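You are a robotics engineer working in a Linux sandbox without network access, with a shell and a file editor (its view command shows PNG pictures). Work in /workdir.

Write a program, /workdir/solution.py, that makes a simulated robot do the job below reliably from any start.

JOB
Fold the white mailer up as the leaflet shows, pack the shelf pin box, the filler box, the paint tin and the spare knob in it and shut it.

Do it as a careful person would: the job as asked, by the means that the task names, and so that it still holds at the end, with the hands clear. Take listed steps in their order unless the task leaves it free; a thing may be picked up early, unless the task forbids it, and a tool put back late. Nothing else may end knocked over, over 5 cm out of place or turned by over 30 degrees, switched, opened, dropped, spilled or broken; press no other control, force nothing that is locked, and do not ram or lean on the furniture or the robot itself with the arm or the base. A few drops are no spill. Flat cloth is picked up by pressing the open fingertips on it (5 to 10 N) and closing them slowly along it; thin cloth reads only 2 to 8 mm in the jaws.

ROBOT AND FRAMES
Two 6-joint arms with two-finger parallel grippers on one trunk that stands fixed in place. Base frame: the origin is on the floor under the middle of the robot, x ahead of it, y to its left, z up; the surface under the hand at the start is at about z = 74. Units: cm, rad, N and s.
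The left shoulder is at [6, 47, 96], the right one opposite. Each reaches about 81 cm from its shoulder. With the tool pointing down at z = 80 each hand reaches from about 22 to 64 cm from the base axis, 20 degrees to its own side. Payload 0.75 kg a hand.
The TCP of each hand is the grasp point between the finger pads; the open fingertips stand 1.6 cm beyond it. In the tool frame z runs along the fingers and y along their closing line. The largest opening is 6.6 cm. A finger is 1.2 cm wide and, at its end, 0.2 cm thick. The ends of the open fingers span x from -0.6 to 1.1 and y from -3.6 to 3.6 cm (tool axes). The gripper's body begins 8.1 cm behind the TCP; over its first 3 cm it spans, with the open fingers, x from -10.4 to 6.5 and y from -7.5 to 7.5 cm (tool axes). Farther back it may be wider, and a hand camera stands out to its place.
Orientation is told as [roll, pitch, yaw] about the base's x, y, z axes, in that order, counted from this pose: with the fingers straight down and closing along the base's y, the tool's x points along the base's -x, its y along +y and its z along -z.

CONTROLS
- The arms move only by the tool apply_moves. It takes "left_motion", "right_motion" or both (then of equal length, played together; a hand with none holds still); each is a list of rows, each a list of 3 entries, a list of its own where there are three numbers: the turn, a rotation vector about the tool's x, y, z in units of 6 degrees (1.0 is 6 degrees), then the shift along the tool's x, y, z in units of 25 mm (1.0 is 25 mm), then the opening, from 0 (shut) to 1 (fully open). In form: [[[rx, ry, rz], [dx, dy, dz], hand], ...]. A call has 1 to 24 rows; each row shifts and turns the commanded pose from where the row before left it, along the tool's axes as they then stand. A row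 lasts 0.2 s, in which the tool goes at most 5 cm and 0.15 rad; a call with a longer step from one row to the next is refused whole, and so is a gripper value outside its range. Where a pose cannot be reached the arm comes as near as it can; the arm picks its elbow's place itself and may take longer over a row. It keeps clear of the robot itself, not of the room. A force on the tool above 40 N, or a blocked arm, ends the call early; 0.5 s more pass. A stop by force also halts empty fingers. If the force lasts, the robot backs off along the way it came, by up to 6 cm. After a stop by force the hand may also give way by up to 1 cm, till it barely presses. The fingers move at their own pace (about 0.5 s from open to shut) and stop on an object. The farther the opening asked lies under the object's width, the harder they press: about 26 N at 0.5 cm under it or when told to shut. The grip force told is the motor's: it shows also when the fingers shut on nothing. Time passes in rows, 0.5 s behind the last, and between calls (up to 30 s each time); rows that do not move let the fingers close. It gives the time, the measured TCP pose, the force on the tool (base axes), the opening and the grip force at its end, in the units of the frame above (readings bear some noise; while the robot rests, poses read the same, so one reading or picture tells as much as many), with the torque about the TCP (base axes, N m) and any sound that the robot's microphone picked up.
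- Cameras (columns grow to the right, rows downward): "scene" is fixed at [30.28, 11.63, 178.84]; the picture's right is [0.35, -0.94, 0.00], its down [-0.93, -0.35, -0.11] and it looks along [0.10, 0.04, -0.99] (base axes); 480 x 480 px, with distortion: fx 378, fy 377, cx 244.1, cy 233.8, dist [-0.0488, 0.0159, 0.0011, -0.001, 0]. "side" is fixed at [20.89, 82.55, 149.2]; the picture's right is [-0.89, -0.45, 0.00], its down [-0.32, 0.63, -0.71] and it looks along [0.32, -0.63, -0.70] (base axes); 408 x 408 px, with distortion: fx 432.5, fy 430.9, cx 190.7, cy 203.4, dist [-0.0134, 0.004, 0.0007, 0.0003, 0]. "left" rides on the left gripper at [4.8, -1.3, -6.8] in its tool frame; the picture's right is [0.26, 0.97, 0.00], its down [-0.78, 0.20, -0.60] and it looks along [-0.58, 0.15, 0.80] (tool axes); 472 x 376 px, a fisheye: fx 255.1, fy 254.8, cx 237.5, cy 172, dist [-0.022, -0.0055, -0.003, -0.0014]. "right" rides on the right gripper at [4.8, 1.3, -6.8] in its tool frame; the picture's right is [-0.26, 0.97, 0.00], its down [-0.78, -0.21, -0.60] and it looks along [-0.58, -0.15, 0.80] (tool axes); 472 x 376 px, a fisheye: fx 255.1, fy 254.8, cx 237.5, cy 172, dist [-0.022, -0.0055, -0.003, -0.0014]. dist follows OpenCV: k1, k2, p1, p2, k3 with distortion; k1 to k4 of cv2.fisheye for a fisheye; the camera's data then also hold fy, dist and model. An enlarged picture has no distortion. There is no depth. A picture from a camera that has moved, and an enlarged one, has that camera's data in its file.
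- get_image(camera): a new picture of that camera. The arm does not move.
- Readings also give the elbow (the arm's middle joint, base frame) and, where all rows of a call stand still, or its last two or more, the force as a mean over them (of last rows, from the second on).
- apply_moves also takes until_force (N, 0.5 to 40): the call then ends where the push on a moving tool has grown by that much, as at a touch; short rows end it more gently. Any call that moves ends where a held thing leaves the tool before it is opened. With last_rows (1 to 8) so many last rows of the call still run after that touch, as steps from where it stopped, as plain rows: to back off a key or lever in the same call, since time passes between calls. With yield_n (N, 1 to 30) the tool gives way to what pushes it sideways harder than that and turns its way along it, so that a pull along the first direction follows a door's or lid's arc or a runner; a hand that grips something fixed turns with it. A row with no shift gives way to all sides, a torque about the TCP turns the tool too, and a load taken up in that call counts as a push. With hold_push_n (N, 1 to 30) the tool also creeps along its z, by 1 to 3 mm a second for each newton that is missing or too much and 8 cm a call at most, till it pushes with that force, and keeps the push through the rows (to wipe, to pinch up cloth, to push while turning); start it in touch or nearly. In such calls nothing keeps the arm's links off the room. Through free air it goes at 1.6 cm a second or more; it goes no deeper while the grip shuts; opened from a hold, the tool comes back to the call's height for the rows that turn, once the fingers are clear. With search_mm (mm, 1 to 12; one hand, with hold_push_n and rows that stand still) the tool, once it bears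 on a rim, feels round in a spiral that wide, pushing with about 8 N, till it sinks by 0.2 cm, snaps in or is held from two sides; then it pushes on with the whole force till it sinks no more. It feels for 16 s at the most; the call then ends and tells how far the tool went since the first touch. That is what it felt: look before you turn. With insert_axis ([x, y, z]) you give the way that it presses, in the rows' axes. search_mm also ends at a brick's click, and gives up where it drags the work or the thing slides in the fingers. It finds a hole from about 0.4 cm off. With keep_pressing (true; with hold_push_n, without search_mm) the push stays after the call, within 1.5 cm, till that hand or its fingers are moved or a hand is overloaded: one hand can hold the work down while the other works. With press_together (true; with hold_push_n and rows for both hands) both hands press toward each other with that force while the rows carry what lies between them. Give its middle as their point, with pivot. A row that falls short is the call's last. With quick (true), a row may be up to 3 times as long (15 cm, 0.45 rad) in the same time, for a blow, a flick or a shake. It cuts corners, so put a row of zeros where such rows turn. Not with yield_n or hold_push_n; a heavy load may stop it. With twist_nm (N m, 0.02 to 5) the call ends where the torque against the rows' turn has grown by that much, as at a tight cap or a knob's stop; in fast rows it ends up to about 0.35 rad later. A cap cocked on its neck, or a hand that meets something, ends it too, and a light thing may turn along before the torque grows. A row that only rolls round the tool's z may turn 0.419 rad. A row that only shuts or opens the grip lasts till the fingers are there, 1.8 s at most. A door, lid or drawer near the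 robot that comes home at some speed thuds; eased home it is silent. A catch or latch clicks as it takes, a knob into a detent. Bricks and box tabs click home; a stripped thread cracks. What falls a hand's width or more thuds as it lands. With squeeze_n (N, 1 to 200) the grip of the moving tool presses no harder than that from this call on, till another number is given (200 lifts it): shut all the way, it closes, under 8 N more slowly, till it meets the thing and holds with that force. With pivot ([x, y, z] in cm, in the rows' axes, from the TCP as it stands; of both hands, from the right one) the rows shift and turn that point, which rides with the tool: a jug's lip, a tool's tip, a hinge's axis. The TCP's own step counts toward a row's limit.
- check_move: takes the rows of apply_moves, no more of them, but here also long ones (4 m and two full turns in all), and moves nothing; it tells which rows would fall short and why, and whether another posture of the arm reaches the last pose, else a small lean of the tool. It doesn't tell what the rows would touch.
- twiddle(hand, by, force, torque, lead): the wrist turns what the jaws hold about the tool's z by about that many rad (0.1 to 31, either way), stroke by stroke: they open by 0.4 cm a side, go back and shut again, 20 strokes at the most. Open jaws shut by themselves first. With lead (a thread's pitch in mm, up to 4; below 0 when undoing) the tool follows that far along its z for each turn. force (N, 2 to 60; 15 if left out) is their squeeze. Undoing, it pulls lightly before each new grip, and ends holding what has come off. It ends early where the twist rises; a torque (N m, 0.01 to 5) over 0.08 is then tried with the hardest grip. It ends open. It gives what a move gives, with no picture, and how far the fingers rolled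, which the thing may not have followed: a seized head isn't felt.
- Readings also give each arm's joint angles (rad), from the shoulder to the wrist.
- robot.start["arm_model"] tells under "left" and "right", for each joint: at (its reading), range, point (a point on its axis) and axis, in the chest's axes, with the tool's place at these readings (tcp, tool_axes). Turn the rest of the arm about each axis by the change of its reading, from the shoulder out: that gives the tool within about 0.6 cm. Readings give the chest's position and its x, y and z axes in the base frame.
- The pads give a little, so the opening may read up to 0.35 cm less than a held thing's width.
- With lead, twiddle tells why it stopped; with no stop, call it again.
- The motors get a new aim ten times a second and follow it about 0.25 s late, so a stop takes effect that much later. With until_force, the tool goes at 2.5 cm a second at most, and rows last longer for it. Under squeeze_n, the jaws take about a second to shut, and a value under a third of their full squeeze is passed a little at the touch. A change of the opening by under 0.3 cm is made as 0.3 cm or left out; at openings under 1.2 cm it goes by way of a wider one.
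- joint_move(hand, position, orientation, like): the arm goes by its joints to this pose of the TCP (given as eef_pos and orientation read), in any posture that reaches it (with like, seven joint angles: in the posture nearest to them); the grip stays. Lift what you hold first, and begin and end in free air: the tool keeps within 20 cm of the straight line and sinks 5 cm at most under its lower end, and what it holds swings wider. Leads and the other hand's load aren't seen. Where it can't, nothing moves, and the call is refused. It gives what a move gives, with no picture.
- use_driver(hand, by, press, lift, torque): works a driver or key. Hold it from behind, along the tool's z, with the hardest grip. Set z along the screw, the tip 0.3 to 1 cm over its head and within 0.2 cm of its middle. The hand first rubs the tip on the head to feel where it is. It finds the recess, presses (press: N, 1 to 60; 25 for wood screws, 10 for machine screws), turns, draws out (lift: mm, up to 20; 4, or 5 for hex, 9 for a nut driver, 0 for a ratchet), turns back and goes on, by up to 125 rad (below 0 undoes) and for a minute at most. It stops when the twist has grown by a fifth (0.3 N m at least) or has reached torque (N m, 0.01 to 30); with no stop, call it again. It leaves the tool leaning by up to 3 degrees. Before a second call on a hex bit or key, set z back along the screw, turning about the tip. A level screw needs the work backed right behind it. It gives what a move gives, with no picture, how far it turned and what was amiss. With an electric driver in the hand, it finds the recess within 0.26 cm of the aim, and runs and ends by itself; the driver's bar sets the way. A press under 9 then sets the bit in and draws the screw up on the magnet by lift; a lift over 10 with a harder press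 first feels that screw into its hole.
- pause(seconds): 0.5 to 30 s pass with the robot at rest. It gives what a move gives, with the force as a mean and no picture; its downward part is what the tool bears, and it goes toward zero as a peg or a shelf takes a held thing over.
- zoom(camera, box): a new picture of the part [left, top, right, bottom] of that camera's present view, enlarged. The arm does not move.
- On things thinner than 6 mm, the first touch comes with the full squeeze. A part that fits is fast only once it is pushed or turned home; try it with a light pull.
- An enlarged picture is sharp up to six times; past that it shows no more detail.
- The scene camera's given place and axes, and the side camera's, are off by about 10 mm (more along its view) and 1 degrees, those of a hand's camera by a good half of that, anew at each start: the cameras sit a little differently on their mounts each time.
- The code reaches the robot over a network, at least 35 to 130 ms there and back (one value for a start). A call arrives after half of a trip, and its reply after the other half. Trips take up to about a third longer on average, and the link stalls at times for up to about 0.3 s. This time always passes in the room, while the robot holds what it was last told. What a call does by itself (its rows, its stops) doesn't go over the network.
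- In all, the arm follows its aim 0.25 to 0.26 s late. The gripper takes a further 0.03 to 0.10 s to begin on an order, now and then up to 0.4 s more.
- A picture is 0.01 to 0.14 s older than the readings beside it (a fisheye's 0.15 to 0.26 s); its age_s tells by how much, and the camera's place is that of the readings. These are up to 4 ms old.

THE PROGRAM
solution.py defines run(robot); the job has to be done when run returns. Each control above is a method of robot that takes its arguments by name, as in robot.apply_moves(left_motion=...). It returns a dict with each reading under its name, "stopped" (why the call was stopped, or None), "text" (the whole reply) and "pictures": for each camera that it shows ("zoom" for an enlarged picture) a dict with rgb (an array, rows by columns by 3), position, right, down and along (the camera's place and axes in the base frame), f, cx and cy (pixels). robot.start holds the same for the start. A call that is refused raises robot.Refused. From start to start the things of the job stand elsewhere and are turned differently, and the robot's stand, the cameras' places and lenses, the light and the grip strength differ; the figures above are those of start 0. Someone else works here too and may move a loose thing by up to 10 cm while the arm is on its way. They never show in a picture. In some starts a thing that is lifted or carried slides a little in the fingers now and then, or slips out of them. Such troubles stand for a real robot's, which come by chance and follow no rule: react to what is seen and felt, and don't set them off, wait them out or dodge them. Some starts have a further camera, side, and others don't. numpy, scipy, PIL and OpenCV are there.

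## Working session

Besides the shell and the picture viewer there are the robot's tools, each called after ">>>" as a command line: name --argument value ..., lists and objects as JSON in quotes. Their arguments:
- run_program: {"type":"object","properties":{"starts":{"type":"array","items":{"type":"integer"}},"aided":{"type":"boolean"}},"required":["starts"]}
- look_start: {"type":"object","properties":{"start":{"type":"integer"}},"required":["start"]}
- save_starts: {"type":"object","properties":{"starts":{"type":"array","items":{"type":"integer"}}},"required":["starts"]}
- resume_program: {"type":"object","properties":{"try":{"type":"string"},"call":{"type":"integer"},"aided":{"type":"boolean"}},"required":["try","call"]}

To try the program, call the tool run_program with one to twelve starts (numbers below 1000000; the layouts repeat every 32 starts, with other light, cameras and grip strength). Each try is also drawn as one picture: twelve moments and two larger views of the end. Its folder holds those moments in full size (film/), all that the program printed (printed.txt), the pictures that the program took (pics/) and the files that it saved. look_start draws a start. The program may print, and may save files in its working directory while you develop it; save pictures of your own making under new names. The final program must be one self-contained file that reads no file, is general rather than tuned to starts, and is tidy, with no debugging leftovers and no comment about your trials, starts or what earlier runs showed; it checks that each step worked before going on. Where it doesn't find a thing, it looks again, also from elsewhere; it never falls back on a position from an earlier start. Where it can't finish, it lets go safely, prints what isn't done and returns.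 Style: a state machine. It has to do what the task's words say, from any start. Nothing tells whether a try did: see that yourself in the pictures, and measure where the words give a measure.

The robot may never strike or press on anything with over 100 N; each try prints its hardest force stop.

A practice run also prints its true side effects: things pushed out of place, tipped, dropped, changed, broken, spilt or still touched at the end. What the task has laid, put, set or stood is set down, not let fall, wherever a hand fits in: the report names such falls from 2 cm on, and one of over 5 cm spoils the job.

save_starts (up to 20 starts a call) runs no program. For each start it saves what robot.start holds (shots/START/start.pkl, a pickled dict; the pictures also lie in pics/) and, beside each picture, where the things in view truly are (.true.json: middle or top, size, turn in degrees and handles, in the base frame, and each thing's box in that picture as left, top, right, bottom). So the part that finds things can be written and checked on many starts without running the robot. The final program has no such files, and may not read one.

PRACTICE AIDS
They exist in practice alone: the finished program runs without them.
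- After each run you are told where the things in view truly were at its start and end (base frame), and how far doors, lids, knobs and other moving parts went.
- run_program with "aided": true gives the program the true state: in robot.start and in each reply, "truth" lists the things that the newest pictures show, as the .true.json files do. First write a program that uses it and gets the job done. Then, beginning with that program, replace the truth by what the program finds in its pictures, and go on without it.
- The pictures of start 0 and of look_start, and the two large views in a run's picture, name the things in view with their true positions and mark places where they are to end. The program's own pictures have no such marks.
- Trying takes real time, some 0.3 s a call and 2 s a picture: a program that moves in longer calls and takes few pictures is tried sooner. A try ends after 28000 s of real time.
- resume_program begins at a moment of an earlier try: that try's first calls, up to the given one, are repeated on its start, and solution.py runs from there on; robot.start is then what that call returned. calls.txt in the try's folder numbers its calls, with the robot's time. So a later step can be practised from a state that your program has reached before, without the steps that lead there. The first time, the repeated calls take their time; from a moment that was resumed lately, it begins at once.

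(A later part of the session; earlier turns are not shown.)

```bash
cd /workdir; cat src/40_arm.py src/45_room.py src/50_plan.py
```

```text
# ---------------------------------------------------------------- driving an arm

STIFFNESS = np.array([43, 265, 227, 10.4, 37, 10.4])
BACKLASH = -np.array([.15, .07, .15, .3, .17, .38]) * DEG


class Trouble(Exception):
    """A step went wrong in a way that calls for letting go and looking again."""


class Slipped(Trouble):
    """What the fingers held has left them."""


def servo_lag(q, heading):
    """How far the joints rest from their command, by weight and by friction against their last heading."""
    hand = (spin(1, q[1] + q[2]) @ spin(2, q[3]) @ spin(1, q[4]))[0, 2]
    elbow = np.sin(q[1] + q[2]) + .35 * hand
    shoulder = elbow + 1.3 * np.sin(q[1] + CRANK)
    weight = np.array([0, 11.5 * shoulder, 16 * elbow - 4.5, 0, 4 * hand, 0])
    return 1e-3 * (weight - heading * np.array([5.2, 2 + 5.7 * shoulder, 6.5, 2, 1, 4]))


class Arm:
    """Moves one arm by joint aims, leading the command by what the soft joints lag."""

    def __init__(self, robot, side):
        self.robot, self.side = robot, side
        self.offset = np.zeros(6)    # the joints' true angles less their readings
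        self.trim = np.zeros(6)      # what the last picture showed beyond that
        self.bias = np.zeros(6)      # the lag that the model misses
        self.heading = np.zeros(6)
        self.push = 0.               # downward force, in N
        self.leaning = False         # keeps the big joints' friction lead as it is
        self.gripping = False
        self.seen = False
        self.clicks = 0
        self.read(robot.start)
        self.grip = min(self.gap, OPEN)
        self.mount = None

    def read(self, reply):
        R = Rotation.from_euler('xyz', reply[self.side + '_orientation']).as_matrix() @ DOWN
        self.reading = pose(R, reply[self.side + '_eef_pos'] + R @ TIP)
        self.wrist = 1 if reply[self.side + '_joint angles'][5] > 0 else -1
        self.q = inverse(self.side, self.reading, self.wrist)
        self.gap = reply[self.side + '_opening']
        self.force = np.array(reply[self.side + '_wrist_force'])
        self.clicks += ''.join(re.findall(r'heard:.*', reply.get('text', ''))).count('click')

    def swing(self, q):
        """Goes by the joints, which also gives the arm a known command."""
        T = forward(self.side, q)
        angles = Rotation.from_matrix(T[:3, :3] @ DOWN).as_euler('xyz')
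        self.read(self.robot.joint_move(hand=self.side, position=apply(T, [-TIP])[0].tolist(),
                                        orientation=angles.tolist(), like=np.insert(q, 2, 0).tolist()))
        self.command, self.aim, self.heading, self.bias = T, self.q.copy(), np.zeros(6), np.zeros(6)

    def resync(self):
        self.swing(inverse(self.side, shift(z=1) @ self.reading, self.wrist))

    def cross(self, q, gap):
        """Goes to joint angles through free air, swinging where the wrist passes its straight position."""
        if q[4] * self.aim[4] < 0:
            near, far = (self.aim + (q - self.aim) * np.clip((s * STRAIGHT * self.wrist - self.aim[4]) / (q[4] - self.aim[4]), 0, 1)
                         for s in (1, -1))
            self.follow([near], gap, speed=4.5, turn=.14)
            self.swing(far)
        self.follow([q], gap, speed=4.5, turn=.14)

    def links(self):
        return self.q + BACKLASH * self.heading

    def pose(self):
        """Where the hand truly is, as well as is known."""
        return nudged(forward(self.side, self.links() + self.offset), self.trim)

    def aimed_pose(self):
        return nudged(forward(self.side, self.aim + self.offset), self.trim)

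    def aim_for(self, T, wrist=None):
        return inverse(self.side, nudged(T, -self.trim), wrist or self.wrist) - self.offset

    def learn_lag(self):
        self.bias += wrap(self.links() - self.aim)

    def commanded(self, q, last):
        step = q - last
        step[:3] *= not self.leaning
        self.heading = np.clip(self.heading + step / .001, -1, 1)
        lead = -BACKLASH * self.heading - servo_lag(q, self.heading) - self.bias
        return forward(self.side, q + lead - tip_jacobian(self.side, q)[2] * self.push / 100 / STIFFNESS)

    def follow(self, aims, gaps=None, push=None, speed=2., turn=.1, **options):
        """Goes through joint aims, at most speed (cm) and turn (rad) a row, with these jaw gaps and pushes."""
        gaps = np.broadcast_to(self.grip if gaps is None else gaps, len(aims))
        pushes = np.broadcast_to(self.push if push is None else push, len(aims))
        if joint_room(np.array(aims)).min() < -.17:
            raise Trouble('a pose is out of reach')
        targets = []
        for q, gap, self.push in zip(aims, gaps, pushes):
            q0, gap0 = self.aim, self.grip
            way = forward(self.side, np.linspace(q0, q, 9))
            steps = np.array([gap_between(a, b) for a, b in zip(way, way[1:])])
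            n = int(8 * max(np.linalg.norm(steps[:, :3], axis=1).max() / speed,
                            np.linalg.norm(steps[:, 3:], axis=1).max() / turn)) + 1
            for f in (np.arange(n) + 1) / n:
                target = self.commanded(q0 + f * (q - q0), self.aim)
                self.aim, self.grip = q0 + f * (q - q0), gap0 + f * (gap - gap0)
                targets.append((target, self.grip))
        self.play(targets, options)

    def play(self, targets, options):
        """Sends commanded poses and gaps as rows; it goes on after card has left fingers that were not to hold it."""
        while targets:
            rows, done = [], []
            for k, (target, gap) in enumerate(targets):
                way = between(self.command, target, 4.6, .145)
                if len(rows) + len(way) > 24:
                    break
                for T in way:
                    step = shift(*TIP) @ inv(self.command) @ T @ shift(*-TIP)
                    rows.append([(rotvec(step[:3, :3]) / (6 * DEG)).tolist(), (step[:3, 3] / 2.5).tolist(),
                                 float(np.clip(gap / OPEN, 0, 1))])
                    self.command = T
                    done.append(k + 1)
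            reply = self.robot.apply_moves(**{self.side + '_motion': rows}, **options)
            self.read(reply)
            why, row = reply['stopped'], len(rows)
            if why:
                self.command = self.reading
                if self.gripping or 'left the tool' not in why:
                    self.push, self.leaning, self.gripping, self.aim = 0., False, False, self.links()
                    raise (Slipped if 'left the tool' in why else Trouble)(why)
                row = min(row, int(next(iter(re.findall(r'row (\d+)', why)), row)))
            targets = targets[max(done[row - 1] - bool(why), 1):]

    def trace(self, poses, gaps=None, **options):
        """Goes through poses in the base frame."""
        self.follow(self.aim_for(np.array(poses)), gaps, **options)

    def line(self, T, gap=None, **options):
        way = between(self.aimed_pose(), T, options.get('speed', 2.) * .95, options.get('turn', .1) * .95)
        self.trace(way, np.linspace(self.grip, self.grip if gap is None else gap, len(way) + 1)[1:], **options)

    def jaws(self, gap, squeeze=200, rows=3):
        self.follow([self.aim] * rows, gap, squeeze_n=squeeze)

    def wait(self, seconds):
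        self.read(self.robot.pause(seconds=seconds))

    def picture(self):
        return self.robot.get_image(camera=self.side)['pictures'][self.side]

    def outline(self):
        return arm_outline(self.side, self.q + self.offset, self.gap)


# ---------------------------------------------------------------- keeping track of the mailer

class Tracker:
    """Estimates the mailer's place and folds, and the arms' joint offsets, from the hand cameras."""

    def __init__(self, arms):
        self.arms = arms
        self.x = np.zeros(16)    # the mailer's x, y, yaw and height, then each arm's offsets
        self.P = np.diag(np.r_[1, 1, 1, .2, np.tile(np.array([.6, .6, .8, 1.5, 1.5, 1.5]) * DEG, 2)] ** 2)
        self.angles = dict.fromkeys(NAMES[1:], 0.)
        self.doubt = dict.fromkeys(NAMES[1:], .3)
        self.slide = np.zeros(3)
        self.least = .55

    @property
    def spot(self):
        return self.x[:3]

    @property
    def frame(self):
        return shift(z=self.x[3]) @ on_table(self.x[:3])

    def disturb(self, cm, degrees, spot=None):
        """The mailer may have slid and turned by about this much."""
        if spot is not None:
            self.x[:3] = spot
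        self.slide = np.hypot(self.slide, [cm, cm, degrees * DEG])

    def expect(self, angles, doubt):
        for name, angle in angles.items():
            self.angles[name], self.doubt[name] = angle, doubt

    def hand(self, arm):
        return inv(self.frame) @ arm.pose()

    def fit(self, arm, picture):
        hand = self.hand(arm)
        loose = np.r_[[.5] * 3, [1.3 * DEG] * 3] * (1 if arm.seen else 2)
        spread = np.r_[self.slide + 1e-3, loose, np.array(list(self.doubt.values())) * DEG]
        fitter = EdgeFit(picture, hand @ arm.mount, hand[:3, 3], self.angles, spread)
        return fitter, fitter.solve()

    def look(self, arm, wide=False):
        """Takes a picture with this hand and, if the mailer is recognised in it, updates everything."""
        picture = arm.picture()
        if wide:
            view = TopView(picture, arm.pose() @ arm.mount)
            spot, score = view.find(view.white, faces(self.angles), self.spot, 9, self.spot[2] + np.arange(-15, 16, 3) * DEG)
            if score > .25:
                self.x[:3], self.slide = spot, np.array([1, 1, 3 * DEG])
        fitter, fit = self.fit(arm, picture)
        if fit is None or fit['share'] < self.least or fit['good'].sum() < 25:
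            return False
        move, self.angles = fitter.state(fit['z'])
        sd = np.sqrt(np.diag(fit['covariance'])[9:]) / DEG
        self.doubt = {name: max(1.5 * s, .3 + .01 * self.angles[name]) if s < .5 * self.doubt[name] else self.doubt[name]
                      for name, s in zip(NAMES[1:], sd)}
        hand = self.hand(arm)
        A = np.c_[np.array([[1, 0, 0, 0, 0, 0], [0, 1, 0, 0, 0, 0], [-hand[1, 3], hand[0, 3], 0, 0, 0, 1]]).T, np.eye(6)]
        self.update(arm, move @ hand, A @ fit['covariance'][:9, :9] @ A.T)
        return True

    def update(self, arm, hand, noise):
        own = slice(4, 10) if arm.side == 'left' else slice(10, 16)

        def predicted(x):
            return inv(shift(z=x[3]) @ on_table(x[:3])) @ forward(arm.side, arm.links() + x[own])

        self.P[:3, :3] += np.diag(self.slide ** 2)
        now = predicted(self.x)
        H = np.stack([gap_between(now, predicted(self.x + e)) / 1e-5 for e in 1e-5 * np.eye(16)], 1)
        S = H @ self.P @ H.T + noise + np.diag(np.r_[[.2] * 3, [.5 * DEG] * 3] ** 2)
        gain = self.P @ H.T @ np.linalg.inv(S)
        self.x += gain @ gap_between(now, hand)
        self.P -= gain @ H @ self.P
        self.slide = np.zeros(3)
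        self.arms['left'].offset, self.arms['right'].offset = self.x[4:10].copy(), self.x[10:].copy()
        arm.trim = gap_between(forward(arm.side, arm.links() + arm.offset), self.frame @ hand)
        arm.seen = True


# ---------------------------------------------------------------- the table from above

CELL = .5
GRID = np.stack(np.meshgrid(np.arange(10, 95, CELL), np.arange(-50, 90, CELL), [TABLE], indexing='ij'), -1)[:, :, 0]
TRAY = np.array([(-8.5, -10, 1), (8.5, -10, 1), (8.5, 10, 1), (-8.5, 10, 1)])
STAND_FRONT = 17.5    # nothing on the table may come nearer to the robot's stand


def cells(points):
    return (points[..., :2] - GRID[0, 0, :2]) / CELL


def opened(mask, size):
    return cv2.morphologyEx(mask.astype(np.uint8), cv2.MORPH_OPEN, disc(size)) > 0


def grown(mask, size):
    return cv2.dilate(mask.astype(np.uint8), disc(size)) > 0


class TopView:
    """A picture laid on the table's plane and sorted into wood, white card and blue tray."""

    def __init__(self, picture, camera):
        self.eye = camera[:3, 3]
        pixels = project(picture, camera, GRID)
        self.seen = ((pixels > 0) & (pixels < np.array(picture['rgb'].shape[1::-1]) - 1)).all(-1)
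        self.rgb = sample(cv2.GaussianBlur(picture['rgb'].astype(np.float32), (0, 0), .7), pixels) + 4
        warmth, bright = np.log(self.rgb[..., 0] / self.rgb[..., 2]), self.rgb.mean(-1)
        middle = self.seen & (abs(GRID[..., 0] - 50) < 15) & (abs(GRID[..., 1] - 15) < 50)
        lit = middle & (bright > .6 * np.percentile(bright[middle], 80))
        pale, warm = np.percentile(warmth[lit], [5, 75])
        level = np.median(bright[lit & (warmth > (pale + warm) / 2)])
        self.wood = self.seen & (warmth > .5 * pale + .5 * warm) & (bright > .3 * level)
        self.blue = self.seen & (warmth < pale - .25)
        self.white = self.seen & ~self.wood & ~self.blue & (bright > .68 * level)

    def cover(self, polygons):
        """The cells that polygons in the base frame hide in this view."""
        mask = np.zeros(GRID.shape[:2], np.uint8)
        for points in polygons:
            points = self.eye + (points - self.eye) * (self.eye[2] - TABLE) / np.maximum(self.eye[2] - points[:, 2:], 3)
            cv2.fillPoly(mask, [(cells(points)[:, ::-1] * 8).round().astype(np.int32)], 1, shift=3)
        return mask > 0

    def find(self, colour, polygons, near, radius, yaws):
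        """The spot within the radius where a thing's silhouette fits best, and how well it fits (up to 1)."""
        evidence = (2. * colour - self.wood - self.white - self.blue).astype(np.float32)
        allowed = np.linalg.norm(GRID[..., :2] - near[:2], axis=-1) < radius
        i, j = cells(np.asarray(near, float)).round().astype(int)
        fits = []
        for yaw in yaws:
            inside = self.cover([apply(on_table([*GRID[i, j, :2], yaw]), polygon) for polygon in polygons])
            border = grown(inside, 11) & ~inside
            kernel = (inside / inside.sum() - border / border.sum()).astype(np.float32) / 2
            score = cv2.filter2D(evidence, -1, kernel, anchor=(int(j), int(i)), borderType=cv2.BORDER_CONSTANT) * allowed
            at = np.unravel_index(score.argmax(), score.shape)
            fits.append((score[at], *GRID[at][:2], yaw))
        return np.array(max(fits)[1:]), max(fits)[0]


class Room:
    """Where the table begins and what else stands on it."""

    def __init__(self, view, spot, angles):
        mailer = grown(view.cover([apply(on_table(spot), face) for face in faces(angles)]), 9)
        known = view.seen & ~mailer & (abs(GRID[..., 1] - 20) < 45)
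        wooden = (view.wood & known).sum(1) > .35 * known.sum(1)
        self.front = GRID[np.convolve(wooden, np.ones(8), 'valid').argmax(), 0, 0]
        self.tray, score = view.find(view.blue, [TRAY], (42, -14), 30, np.arange(0, 180, 5) * DEG)
        if score < .25:
            raise Trouble('the tray is not in sight')
        low = view.cover([apply(on_table(self.tray), TRAY * [1.05, 1.05, 0])])
        tall = opened(view.white & ~mailer & ~grown(low, 5) & (GRID[..., 0] > self.front + 3), 3)
        tall = opened(cv2.morphologyEx(tall.astype(np.uint8), cv2.MORPH_CLOSE, disc(9)), 9)
        self.free = cv2.distanceTransform((~(low | tall)).astype(np.uint8), cv2.DIST_L2, 3) * CELL
        rim = np.unique((GRID[tall & grown(~tall, 3)] / 3).round(), axis=0) * [3, 3, 0]
        self.tall = np.vstack([rim + (TABLE + z) * EZ for z in range(0, 30, 4)])
        self.points = np.vstack([self.tall, GRID[::4, ::4][low[::4, ::4]] + 2.6 * EZ])

    def margin(self, angles, frames):
        """How well the mailer, so folded, stands on the table and clear of other things in each of the frames."""
        points = card(angles)
        rim = cv2.convexHull(points[:, :2].astype(np.float32))[:, 0].astype(float)
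        outline = np.vstack([rim, along_lines([np.vstack([rim, rim[:1]])], 5)[0][:, :2]])
        outline = apply(frames, points[np.linalg.norm(outline[:, None] - points[:, :2], axis=-1).argmin(1)])
        stands = apply(frames, np.vstack([np.insert(PANELS['floor'].outline, 2, 0, 1), points.mean(0) * 1.5]))
        at = np.clip(cells(outline).round().astype(int), 0, np.array(self.free.shape) - 1)
        return np.min([self.free[at[..., 0], at[..., 1]].min(-1) - 1.5, outline[..., 0].min(-1) - STAND_FRONT,
                       stands[..., 0].min(-1) - self.front - .5], 0)


# ---------------------------------------------------------------- planning

HAND_FRONT = 19.5    # no hand may come nearer to the robot's stand
ARM_RADIUS = 3.5


class Stroke:
    """A hand's way in the mailer's frame: poses, jaw gaps, the mailer's folds at each, and what the fingers may touch."""

    def __init__(self, poses, gaps, shapes, touch=(), **details):
        self.wrist = 1
        self.holds = None    # poses in which the right hand may hold the mailer meanwhile
        self.poses = np.array(poses)
        self.gaps = np.broadcast_to(gaps, len(poses))
        self.shapes = shapes if isinstance(shapes, list) else [shapes] * len(poses)
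        self.touch = touch
        self.keys = np.unique(np.linspace(0, len(poses) - 1, 14).round().astype(int))
        self.__dict__.update(details)

    def other_wrist(self):
        twin = copy.copy(self)
        twin.wrist = -self.wrist
        return twin

    def clearance(self, side):
        """How far the hand keeps from the table and from the card that it is not meant to touch."""
        untouched = ~np.isin(CARD_OWNER, [INDEX[name] for name in self.touch])
        least = apply(self.poses, body_corners(side))[..., 2].min()
        for k in self.keys:
            points = apply(inv(self.poses[k]), card(self.shapes[k]))
            least = min(least, body_distance(side, points).min() - HALF,
                        finger_distance(points[untouched], self.gaps[k]).min() - HALF + .5)
        return least


def stand_room(side, T):
    """How far hands at these poses keep from the robot's own stand."""
    corners = apply(T, np.vstack([body_corners(side), finger_corners(OPEN)]))
    return np.maximum(corners[..., 0] - HAND_FRONT, corners[..., 2] - 104).min(-1)


def reach_margin(side, poses, wrist):
    """How well an arm can follow poses (..., k, 4, 4) without a jump; positive if it can."""
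    q = inverse(side, poses, wrist)
    margin = np.minimum(joint_room(q), stand_room(side, poses) / 20).min(-1)
    return np.where(abs(np.diff(q, axis=-2)).max((-1, -2), initial=0) < 1.2, margin, -1)


def arm_distance(side, q, points):
    elbow, wrist = elbow_and_wrist(side, q)
    return np.minimum(segment_distance(elbow, wrist, points).min(-1),
                      segment_distance(0 * elbow + SHOULDER[side], elbow, points).min(-1)) - ARM_RADIUS


def free_distance(side, q, gap, points):
    """How far the whole arm, at each of the joint angles q, keeps from the points and the table."""
    T = forward(side, q)
    local = apply(inv(T), points)
    lowest = apply(T, np.vstack([body_corners(side), finger_corners(gap)]))[..., 2].min(-1) - TABLE
    return np.min([body_distance(side, local).min(-1), finger_distance(local, gap).min(-1),
                   arm_distance(side, q, points), lowest, stand_room(side, T) + 2.5], 0)


def route(side, start, goal, gap, points, want=2.):
    """Joint angles that lead from start to goal clear of the points; None if no way is found."""
    ends = free_distance(side, np.array([start, goal]), gap, points)
    tips = forward(side, np.array([start, goal]))

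    def clear(way):
        for a, b in zip(way, way[1:]):
            q = np.linspace(a, b, int(abs(b - a) @ [25, 25, 20, 10, 10, 6]) + 2)
            near = np.linalg.norm(forward(side, q)[:, None, :3, 3] - tips[:, :3, 3], axis=-1)
            need = np.minimum(want, (ends - .15 + .15 * near).min(1)) + 3 * (abs(q[:, 4]) < STRAIGHT - .1)
            for part in (slice(2, None, 4), slice(None)):
                if len(q[part]) and (free_distance(side, q[part], gap, points) < need[part]).any():
                    return False
        return True

    if clear([start, goal]):
        return [goal]
    rng = np.random.default_rng(0)
    ways = []
    for size in np.repeat([4, 8, 13, 20, 28], 60):
        vias = [nudged(T @ shift(z=-rng.uniform(0, size / 2)),
                       np.r_[rng.normal(0, size / 4, 2), rng.uniform(0, size), rng.normal(0, size / 100, 3)]) for T in tips]
        vias = np.array([inverse(side, T, np.sign(q[4])) for T, q in zip(vias, (start, goal))])
        ways += [np.array([start, *v, goal]) for v in (vias, vias[:1], vias[1:]) if joint_room(v).min() > -.05]
    ways.sort(key=lambda way: np.linalg.norm(np.diff(way, axis=0) * [4, 4, 3, 1, 1.5, .7], axis=1).sum())
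    return next((list(way[1:]) for way in ways if clear(way)), None)


SPOTS = np.stack(np.meshgrid(np.arange(26., 59, 2), np.arange(6., 63, 2), np.arange(-180, 180, 10) * DEG, indexing='ij'), -1)
SPOT_FRAMES = on_table(SPOTS)


def spot_cell(spot):
    cell = np.round((spot - SPOTS[0, 0, 0]) / [2, 2, 10 * DEG]).astype(int)
    return (*np.clip(cell[:2], 0, np.array(SPOTS.shape[:2]) - 1), cell[2] % SPOTS.shape[2])


def spread_from(start, cost, q):
    """The least cost of dragging from the start cell to each cell, and each cell's step back."""
    steps = [(i, j, k) for i in (-1, 0, 1) for j in (-1, 0, 1) for k in (-1, 0, 1) if i or j or k]
    prices = []
    for step in steps:
        price = cost * np.linalg.norm(step) + np.where(abs(q - np.roll(q, step, (0, 1, 2))).max(-1) < 1, 0, np.inf)
        if step[0]:
            price[0 if step[0] > 0 else -1] = np.inf
        if step[1]:
            price[:, 0 if step[1] > 0 else -1] = np.inf
        prices.append(price)
    total, back = np.full(cost.shape, np.inf), np.zeros(cost.shape + (3,), int)
    total[start], changed = 0, True
    while changed:
        changed = False
        for step, price in zip(steps, prices):
            offer = np.roll(total, step, (0, 1, 2)) + price
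            better = offer < total - 1e-6
            total[better], back[better] = offer[better], step
            changed |= better.any()
    return total, back
```

```bash
cd /workdir; cat src/60_hands.py
```

```text
# ---------------------------------------------------------------- hands at work on the mailer

def pinch_stroke(angles, name, grip, path, gap, back=4., **details):
    """Comes in along the fingers, pinches a panel and takes it through a list of folds."""
    shapes = [{**angles, **step} for step in path]
    poses = [placed(shape)[INDEX[name]] @ grip for shape in shapes]
    return Stroke([poses[0] @ shift(z=-back), poses[0]] + poses, [gap, gap] + [2 * HALF] * len(poses),
                  [angles, angles] + shapes, (name, PANELS[name].parent), name=name, **details)


def bearing(name, point, shape, R):
    """The pose, turned as R, in which the shut fingers just bear on a panel's underside near a point of the flat blank."""
    move, panel = placed(shape)[INDEX[name]], PANELS[name]
    normal, shifts = -move[:3, 2], np.arange(0, 4, .07)
    near = np.stack(np.meshgrid(*[np.arange(-4, 4.1, .25)] * 2), -1).reshape(-1, 2) + point
    near = (apply(move, np.insert(near[within(panel.outline, near)], 2, 0, 1)) - apply(move, [(*point, 0)])) @ R
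    blocked = finger_distance(near - shifts[:, None, None] * (normal @ R), 0).min(-1) < .05
    tip = apply(move, [(*point, 0)])[0] + normal * shifts[blocked].max(initial=0)
    return pose(R, tip)


def push_stroke(name, point, shapes, turns, release, touch=(), **details):
    """The shut fingers bear on a panel through the shapes, and go back with it as far as the shape numbered release."""
    poses = [bearing(name, p, shape, R) for p, shape, R in zip(np.broadcast_to(point, (len(shapes), 2)), shapes, turns)]
    order = [*range(len(poses)), *range(len(poses) - 2, release - 1, -1)]
    first, last = (shift(*placed(shapes[k])[INDEX[name], :3, 2] * -.9) @ poses[k] for k in (0, release))
    return Stroke([first @ shift(z=-4), first, *(poses[k] for k in order), last @ shift(z=-5)], 0,
                  [shapes[k] for k in (0, 0, *order, release)], (name, *touch), name=name, peak=2 + len(poses), **details)


def leaning(lean, azimuth, roll):
    """A hand's turn, in degrees: its wrist leans toward the azimuth, and without a roll the depth camera is uppermost."""
    return spin(2, azimuth * DEG) @ spin(1, lean * DEG) @ spin(0, np.pi) @ spin(2, roll * DEG)


def turning(first, last, roll, sx, shares):
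    """Turns on the way from one (lean, azimuth) to another, mirrored for the side with sx = -1."""
    return [leaning(lean, 90 - sx * (90 - azimuth), sx * roll)
            for lean, azimuth in first + np.subtract(last, first) * shares[:, None]]


def ear_tops(angles, n):
    """The frame between the top corners of a side's ears, and how far apart these are."""
    moves = placed(angles)
    front, back = (apply(moves[INDEX[wall + ' ear ' + n]], [(SIGN[n] * 11.05, y, HALF)])[0] for wall, y in (('front', -10.86), ('back', 10.86)))
    _, y, z = back - front
    return pose(spin(0, np.arctan2(z, y)), (front + back) / 2), np.hypot(y, z)


def slanted(sx, sy, degrees):
    return sx * np.sin(degrees * DEG), sy * np.cos(degrees * DEG)


def both_ways(grip):
    return grip, grip @ FLIP


def through(names, corners, step=6.):
    """Folds in small steps along a list of angle tuples."""
    corners = np.array(corners, float).reshape(-1, len(names))
    rows = [corners[0]]
    for a, b in zip(corners, corners[1:]):
        rows += list(np.linspace(a, b, int(abs(b - a).max() / step) + 2)[1:])
    return [dict(zip(names, row)) for row in rows]


class Hands:
    """Looking, reaching, pinching and dragging."""

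    def __init__(self, robot):
        self.robot = robot
        self.arms = {side: Arm(robot, side) for side in SHOULDER}
        self.left, self.right = self.arms['left'], self.arms['right']
        self.box = Tracker(self.arms)
        self.room = None
        self.holding = False
        self.skew = np.zeros(3)    # what the scene camera's places are off by

    def other(self, arm):
        return self.right if arm is self.left else self.left

    def obstacles(self, arm):
        return np.vstack([apply(self.box.frame, card(self.box.angles)), self.room.points, self.other(arm).outline()])

    def travel(self, arm, T, gap=None, wrist=None):
        """Takes the hand through free air to a pose in the base frame."""
        gap = arm.grip if gap is None else gap
        way = route(arm.side, arm.aim + arm.offset, arm.aim_for(T, wrist) + arm.offset, max(gap, arm.grip), self.obstacles(arm))
        if way is None:
            raise Trouble('no free way for the %s hand' % arm.side)
        for q in way:
            arm.cross(q - arm.offset, gap)
        if np.linalg.norm(gap_between(forward(arm.side, arm.links()), forward(arm.side, arm.aim))[:3]) > 3:
            arm.resync()
            raise Trouble('the %s hand did not arrive' % arm.side)
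        arm.learn_lag()

    def trace(self, arm, poses, gaps=None, **options):
        arm.trace(self.box.frame @ np.array(poses), gaps, **options)

    def look(self, arm):
        if not self.box.look(arm):
            raise Trouble('the mailer is not where it was expected')

    def overview(self, arm, of=(0, 0, 2)):
        """Looks at the mailer from above."""
        target = apply(self.box.frame, [of])[0]
        sight = arm.mount[:3, 3] + 26 * arm.mount[:3, 2]
        poses = np.array([pose(R, target - R @ sight) for roll in np.arange(0, 360, 20) * DEG for lean in (10, 30)
                          for R in [spin(2, roll) @ DOWN @ spin(1, lean * DEG)]])
        q = inverse(arm.side, poses)
        usable = (joint_room(q) > .05) & (free_distance(arm.side, q, OPEN, self.obstacles(arm)) > 3)
        order = np.argsort(np.linalg.norm((q - arm.aim) * [4, 4, 3, 1, 1.5, .7], axis=1))
        tried = []
        for i in order[usable[order]]:
            if len(tried) < 3 and all(np.linalg.norm(poses[i, :3, 0] - poses[j, :3, 0]) > .8 for j in tried):
                tried.append(i)
                self.travel(arm, poses[i], OPEN, 1)
                if self.box.look(arm, wide=self.box.slide[0] > 2):
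                    return
        raise Trouble('the mailer is not where it was expected')

    def park(self, arm):
        T = forward(arm.side, np.array([1.1 if arm is self.left else -1.1, -.3, 1.9, 0, 1.5, 0]))
        self.travel(arm, T, OPEN, 1)

    def survey(self, near, radius, yaws):
        """Finds the mailer and maps the table, first with the scene camera and then with the left hand's."""
        box, picture = self.box, self.robot.get_image(camera='scene')['pictures']['scene']
        view = TopView(picture, shift(*self.skew) @ camera_pose(picture))
        spot, score = view.find(view.white, faces(box.angles), near, radius, yaws)
        if score < .3:
            raise Trouble('the mailer is not in sight')
        self.room = Room(view, spot, box.angles)
        box.disturb(3, 4, spot)
        self.park(self.right)
        self.overview(self.left)
        self.skew[:2] += box.spot[:2] - spot[:2]
        self.room = Room(TopView(picture, shift(*self.skew) @ camera_pose(picture)), box.spot, box.angles)

    # choosing where the mailer has to lie for a stroke

    def hold_margins(self, holds, frames):
        poses = frames[..., None, :, :] @ holds
        margins = reach_margin('right', poses[..., None, :, :], 1)
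        return poses, np.minimum(margins, (poses[..., 0, 3] - self.room.front - 4) / 10)

    def margin(self, arm, stroke, frames):
        poses = frames[..., None, :, :] @ stroke.poses[stroke.keys]
        margin = reach_margin(arm.side, poses, stroke.wrist)
        if hasattr(stroke, 'rests'):
            margin = np.minimum(margin, (apply(frames, stroke.rests)[..., 0].min(-1) - self.room.front - 1) / 10)
        if stroke.holds is not None:
            margin = np.minimum(margin, self.hold_margins(stroke.holds, frames)[1].max(-1))
        return margin

    def keeps_from(self, arm, stroke, frame, points):
        q = inverse(arm.side, frame @ stroke.poses[stroke.keys], stroke.wrist)
        local = apply(inv(forward(arm.side, q)), points)
        return min(body_distance(arm.side, local).min(), finger_distance(local, OPEN).min(),
                   arm_distance(arm.side, q, points).min())

    def best_hold(self, stroke, frame):
        """The right hand's best pose for holding the mailer during a stroke of the left; None if there is none."""
        poses, margins = self.hold_margins(stroke.holds, frame)
        swept = np.vstack([card(stroke.shapes[k]) for k in stroke.keys[::2]])
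        things = np.vstack([self.room.points, apply(frame, swept[swept[:, 2] > 1])])
        for i in np.argsort(-np.minimum(margins, .3), kind='stable'):
            near, outline = apply(inv(poses[i]), things), arm_outline('right', inverse('right', poses[i]), OPEN)
            if (margins[i] > 0 and body_distance('right', near).min() > .5
                    and (stroke.holds[i, 2, 3] > 3 or finger_distance(near, OPEN).min() > .8)
                    and self.keeps_from(self.left, stroke, frame, outline) > 2):
                return stroke.holds[i]
        return None

    def is_free(self, arm, stroke, frame):
        q = inverse(arm.side, frame @ stroke.poses[stroke.keys], stroke.wrist)
        return (self.keeps_from(arm, stroke, frame, self.room.points) > 1.5
                and all(arm_distance(arm.side, q[i], apply(frame, card(stroke.shapes[k]))) > 1
                        for i, k in enumerate(stroke.keys))
                and (stroke.holds is None or self.best_hold(stroke, frame) is not None))

    def possible(self, strokes, frame, least):
        """The strokes that the left arm can make with the mailer in this frame, the best first."""
        arm = self.left
        margins = [self.margin(arm, stroke, frame) for stroke in strokes]
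        order = np.argsort([-min(m, .4) - .15 * (stroke.wrist == arm.wrist) for m, stroke in zip(margins, strokes)])
        return [strokes[i] for i in order if margins[i] > least and self.is_free(arm, strokes[i], frame)]

    def fitting(self, strokes):
        strokes = [stroke for stroke in strokes if stroke.clearance('left') > .1]
        if not strokes:
            raise Trouble('the hand does not fit in')
        return strokes + [stroke.other_wrist() for stroke in strokes]

    def worth(self, groups):
        """For each spot, how well the left arm could make a stroke of every group there."""
        worth = np.where(self.room.margin(self.box.angles, SPOT_FRAMES) > 0, .35, -1)
        for strokes in groups:
            if strokes[0].holds is not None:
                good = worth > .1
                worth[good] = np.minimum(worth[good], self.hold_margins(strokes[0].holds, SPOT_FRAMES[good])[1].max(-1))
            good = worth > .1
            if good.any():
                worth[good] = np.minimum(worth[good], np.max([self.margin(self.left, s, SPOT_FRAMES[good]) for s in strokes], 0))
        return worth

    def choose(self, strokes, later=tuple):
        """The best of the strokes; first the mailer is dragged round, if need be, to where the later ones also suit."""
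        strokes = self.fitting(strokes)
        for least in (.08, .02, .02, 0):
            for stroke in self.possible(strokes, self.box.frame, least):
                return stroke
            groups = [strokes, *map(self.fitting, later())]
            worth = self.worth(groups)
            while len(groups) > 1 and (worth > .1).sum() < 3:
                groups.pop()
                worth = self.worth(groups)
            self.bring(worth, lambda cell: all(self.possible(group, SPOT_FRAMES[cell], .1) for group in groups))
        raise Trouble('no place is found for the mailer')

    def handles(self):
        """The best pinches by which the mailer can be dragged from where it lies."""
        angles, options = self.box.angles, []
        if angles['front'] > 19:
            options += [('front', (x, -8.8), (0, -1), max(angles['front'], 50)) for x in (-2.4, 2.4)]
        for wall, sy in (('front', -1), ('back', 1)):
            for n, sx in SIGN.items():
                ear = wall + ' ear ' + n
                if angles['front'] < 60 and max(angles[ear], angles[wall]) > 19:
                    options += [(ear, (sx * 11.3, sy * 8.5), slanted(sx, sy, slant), max(angles[ear], 52 * (angles[wall] < 30)))
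                                for slant in (90, 60, 40)]
        strokes = [pinch_stroke(angles, name, grip, [{name: angle}], 5.8 if angle > angles[name] + 10 else 4)
                   for name, tip, toward, angle in options for grip in both_ways(on_panel(name, tip, toward))]
        strokes = [stroke for stroke in strokes if stroke.clearance('left') > .8]
        return self.possible(strokes + [stroke.other_wrist() for stroke in strokes], self.box.frame, -.05)[:5]

    def bring(self, worth, allowed):
        """Drags the mailer to a spot with a high worth, or as near to one as a single grip allows."""
        arm, start = self.left, spot_cell(self.box.spot)
        stands = self.room.margin(self.box.angles, SPOT_FRAMES)
        price = 1 + 2 * np.clip(1.5 - stands, 0, 9) ** 2
        penalty = np.where((worth > .1) & (stands > 0), 60 * np.clip(.35 - worth, 0, 1) + 2 * price, np.inf)
        plans = []
        for handle in self.handles():
            usable = (self.margin(arm, handle, SPOT_FRAMES) > .03) & (stands > min(-.5, stands[start] - 1))
            held = inverse(arm.side, SPOT_FRAMES @ handle.poses[1], handle.wrist)
            plans.append((handle, *spread_from(start, np.where(usable, price, np.inf), held)))
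        if not plans:
            raise Trouble('the mailer offers no grip')
        totals = np.array([total + penalty for _, total, _ in plans])
        for k in np.argsort(totals, axis=None)[:300]:
            i, *cell = np.unravel_index(k, totals.shape)
            if np.isfinite(totals.flat[k]) and allowed(tuple(cell)):
                return self.drag(plans[i][0], plans[i][2], tuple(cell), start)
        goals = SPOTS[np.isfinite(penalty)]
        if not len(goals):
            raise Trouble('no place is found for the mailer')
        far = abs(wrap(SPOTS[0, 0, :, 2, None] - goals[:, 2])).min(1)
        totals = np.array([total + 200 * far + 2 * price for _, total, _ in plans])
        i, *cell = np.unravel_index(totals.argmin(), totals.shape)
        self.drag(plans[i][0], plans[i][2], tuple(cell), start)

    def drag(self, handle, back, cell, start):
        arm, spots = self.left, []
        while cell != start:
            spots.insert(0, SPOTS[cell])
            i, j, k = np.subtract(cell, back[cell])
            cell = (i, j, k % SPOTS.shape[2])
        if not spots:
            raise Trouble('the mailer cannot be brought into reach')
        self.pinch(arm, handle)
        spots = np.array([self.box.spot] + spots)
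        spots[:, 2] = np.unwrap(spots[:, 2])
        for _ in range(2):
            spots[1:-1] = (spots[:-2] + 2 * spots[1:-1] + spots[2:]) / 4
        held = inv(self.box.frame) @ arm.aimed_pose()
        try:
            arm.trace(shift(z=self.box.x[3] + .1) @ on_table(spots[1:]) @ held, speed=2.2)
        finally:
            now = arm.pose() @ inv(held)
            self.box.disturb(1, 3, [now[0, 3], now[1, 3], np.arctan2(now[1, 0], now[0, 0])])
        self.let_go(arm, handle.gaps[0])
        self.box.expect({handle.name: max(self.box.angles[handle.name], sprung_back(handle.shapes[-1][handle.name]))}, 4)
        self.look(arm)

    # holding and pinching

    def hold(self, stroke):
        """The right hand's open fingers press the mailer down by a flap, or with their sides by two ears or a closed side."""
        arm, T = self.right, self.best_hold(stroke, self.box.frame)
        n, high = 'LR'[int(T[0, 3] > 0)], T[2, 3] > 3
        view = pose(leaning(45, 90 - 90 * SIGN[n], 0), (SIGN[n] * 14, 0, 10)) if high else shift(z=3.5) @ T
        self.travel(arm, self.box.frame @ view, OPEN, 1)
        self.box.look(arm)
        if high:
            if self.box.angles['outer ' + n] < 80:
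                T = ear_tops(self.box.angles, n)[0] @ pose(T[:3, :3]) @ shift(*-FLANK)
            self.travel(arm, self.box.frame @ shift(z=2.2) @ T, OPEN, 1)
        self.holding = True
        self.trace(arm, [shift(z=1) @ T])
        self.trace(arm, [T], push=16 if high else 12, speed=.35)
        self.note('held', arm=arm)

    def draw_walls(self, n, goal):
        """The right hand's fingers, lying on side n's ears, close and sink so that the walls come to these angles."""
        arm, box = self.right, self.box
        steps = through(list(goal), [[box.angles[wall] for wall in goal], list(goal.values())], 2.5)
        frames, widths = map(np.array, zip(*[ear_tops({**box.angles, **step}, n) for step in steps]))
        self.trace(arm, frames @ inv(frames[0]) @ inv(box.frame) @ arm.aimed_pose(), arm.grip + widths - widths[0])
        box.disturb(.3, 1.5)
        box.expect(goal, 6)

    def release(self):
        arm = self.right
        if self.holding:
            arm.push, self.holding = 0., False
            arm.line(shift(z=5) @ arm.aimed_pose())
            self.box.disturb(.5, 2)
            self.box.expect({wall: 81 for wall in ('front', 'back') if self.box.angles[wall] > 84}, 6)
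            self.park(arm)

    def reach(self, arm, stroke):
        """Goes to where a stroke begins and takes a close look there."""
        if self.holding and (stroke.holds is None or self.keeps_from(arm, stroke, self.box.frame, self.right.outline()) < 1.5):
            self.release()
        self.travel(arm, self.box.frame @ stroke.poses[0], stroke.gaps[0], stroke.wrist)
        if stroke.holds is not None and not self.holding:
            self.hold(stroke)
        self.box.disturb(.3, 1)
        self.look(arm)

    def pinch(self, arm, stroke):
        self.reach(arm, stroke)
        self.trace(arm, stroke.poses[:2], speed=1.3)
        arm.jaws(0, 26, 6)
        self.box.disturb(.5, 3)
        if not .08 < arm.gap < .9:
            raise Trouble('the card is not between the fingers')
        arm.gripping = True

    def let_go(self, arm, gap, back=4.):
        arm.push, arm.leaning, arm.gripping = 0., False, False
        arm.jaws(gap)
        arm.line(arm.aimed_pose() @ shift(z=-back))

    def back_off(self, arm):
        """Lets go of whatever the hand has and draws it up."""
        arm.push, arm.leaning, arm.gripping = 0., False, False
        arm.command, arm.aim = arm.reading, arm.links()
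        for step in (lambda: arm.jaws(min(OPEN, arm.gap + 2.5)), arm.resync,
                     lambda: arm.line(shift(z=2) @ arm.aimed_pose() @ shift(z=-5))):
            try:
                step()
            except (Trouble, self.robot.Refused) as trouble:
                print('While backing off:', trouble)
```

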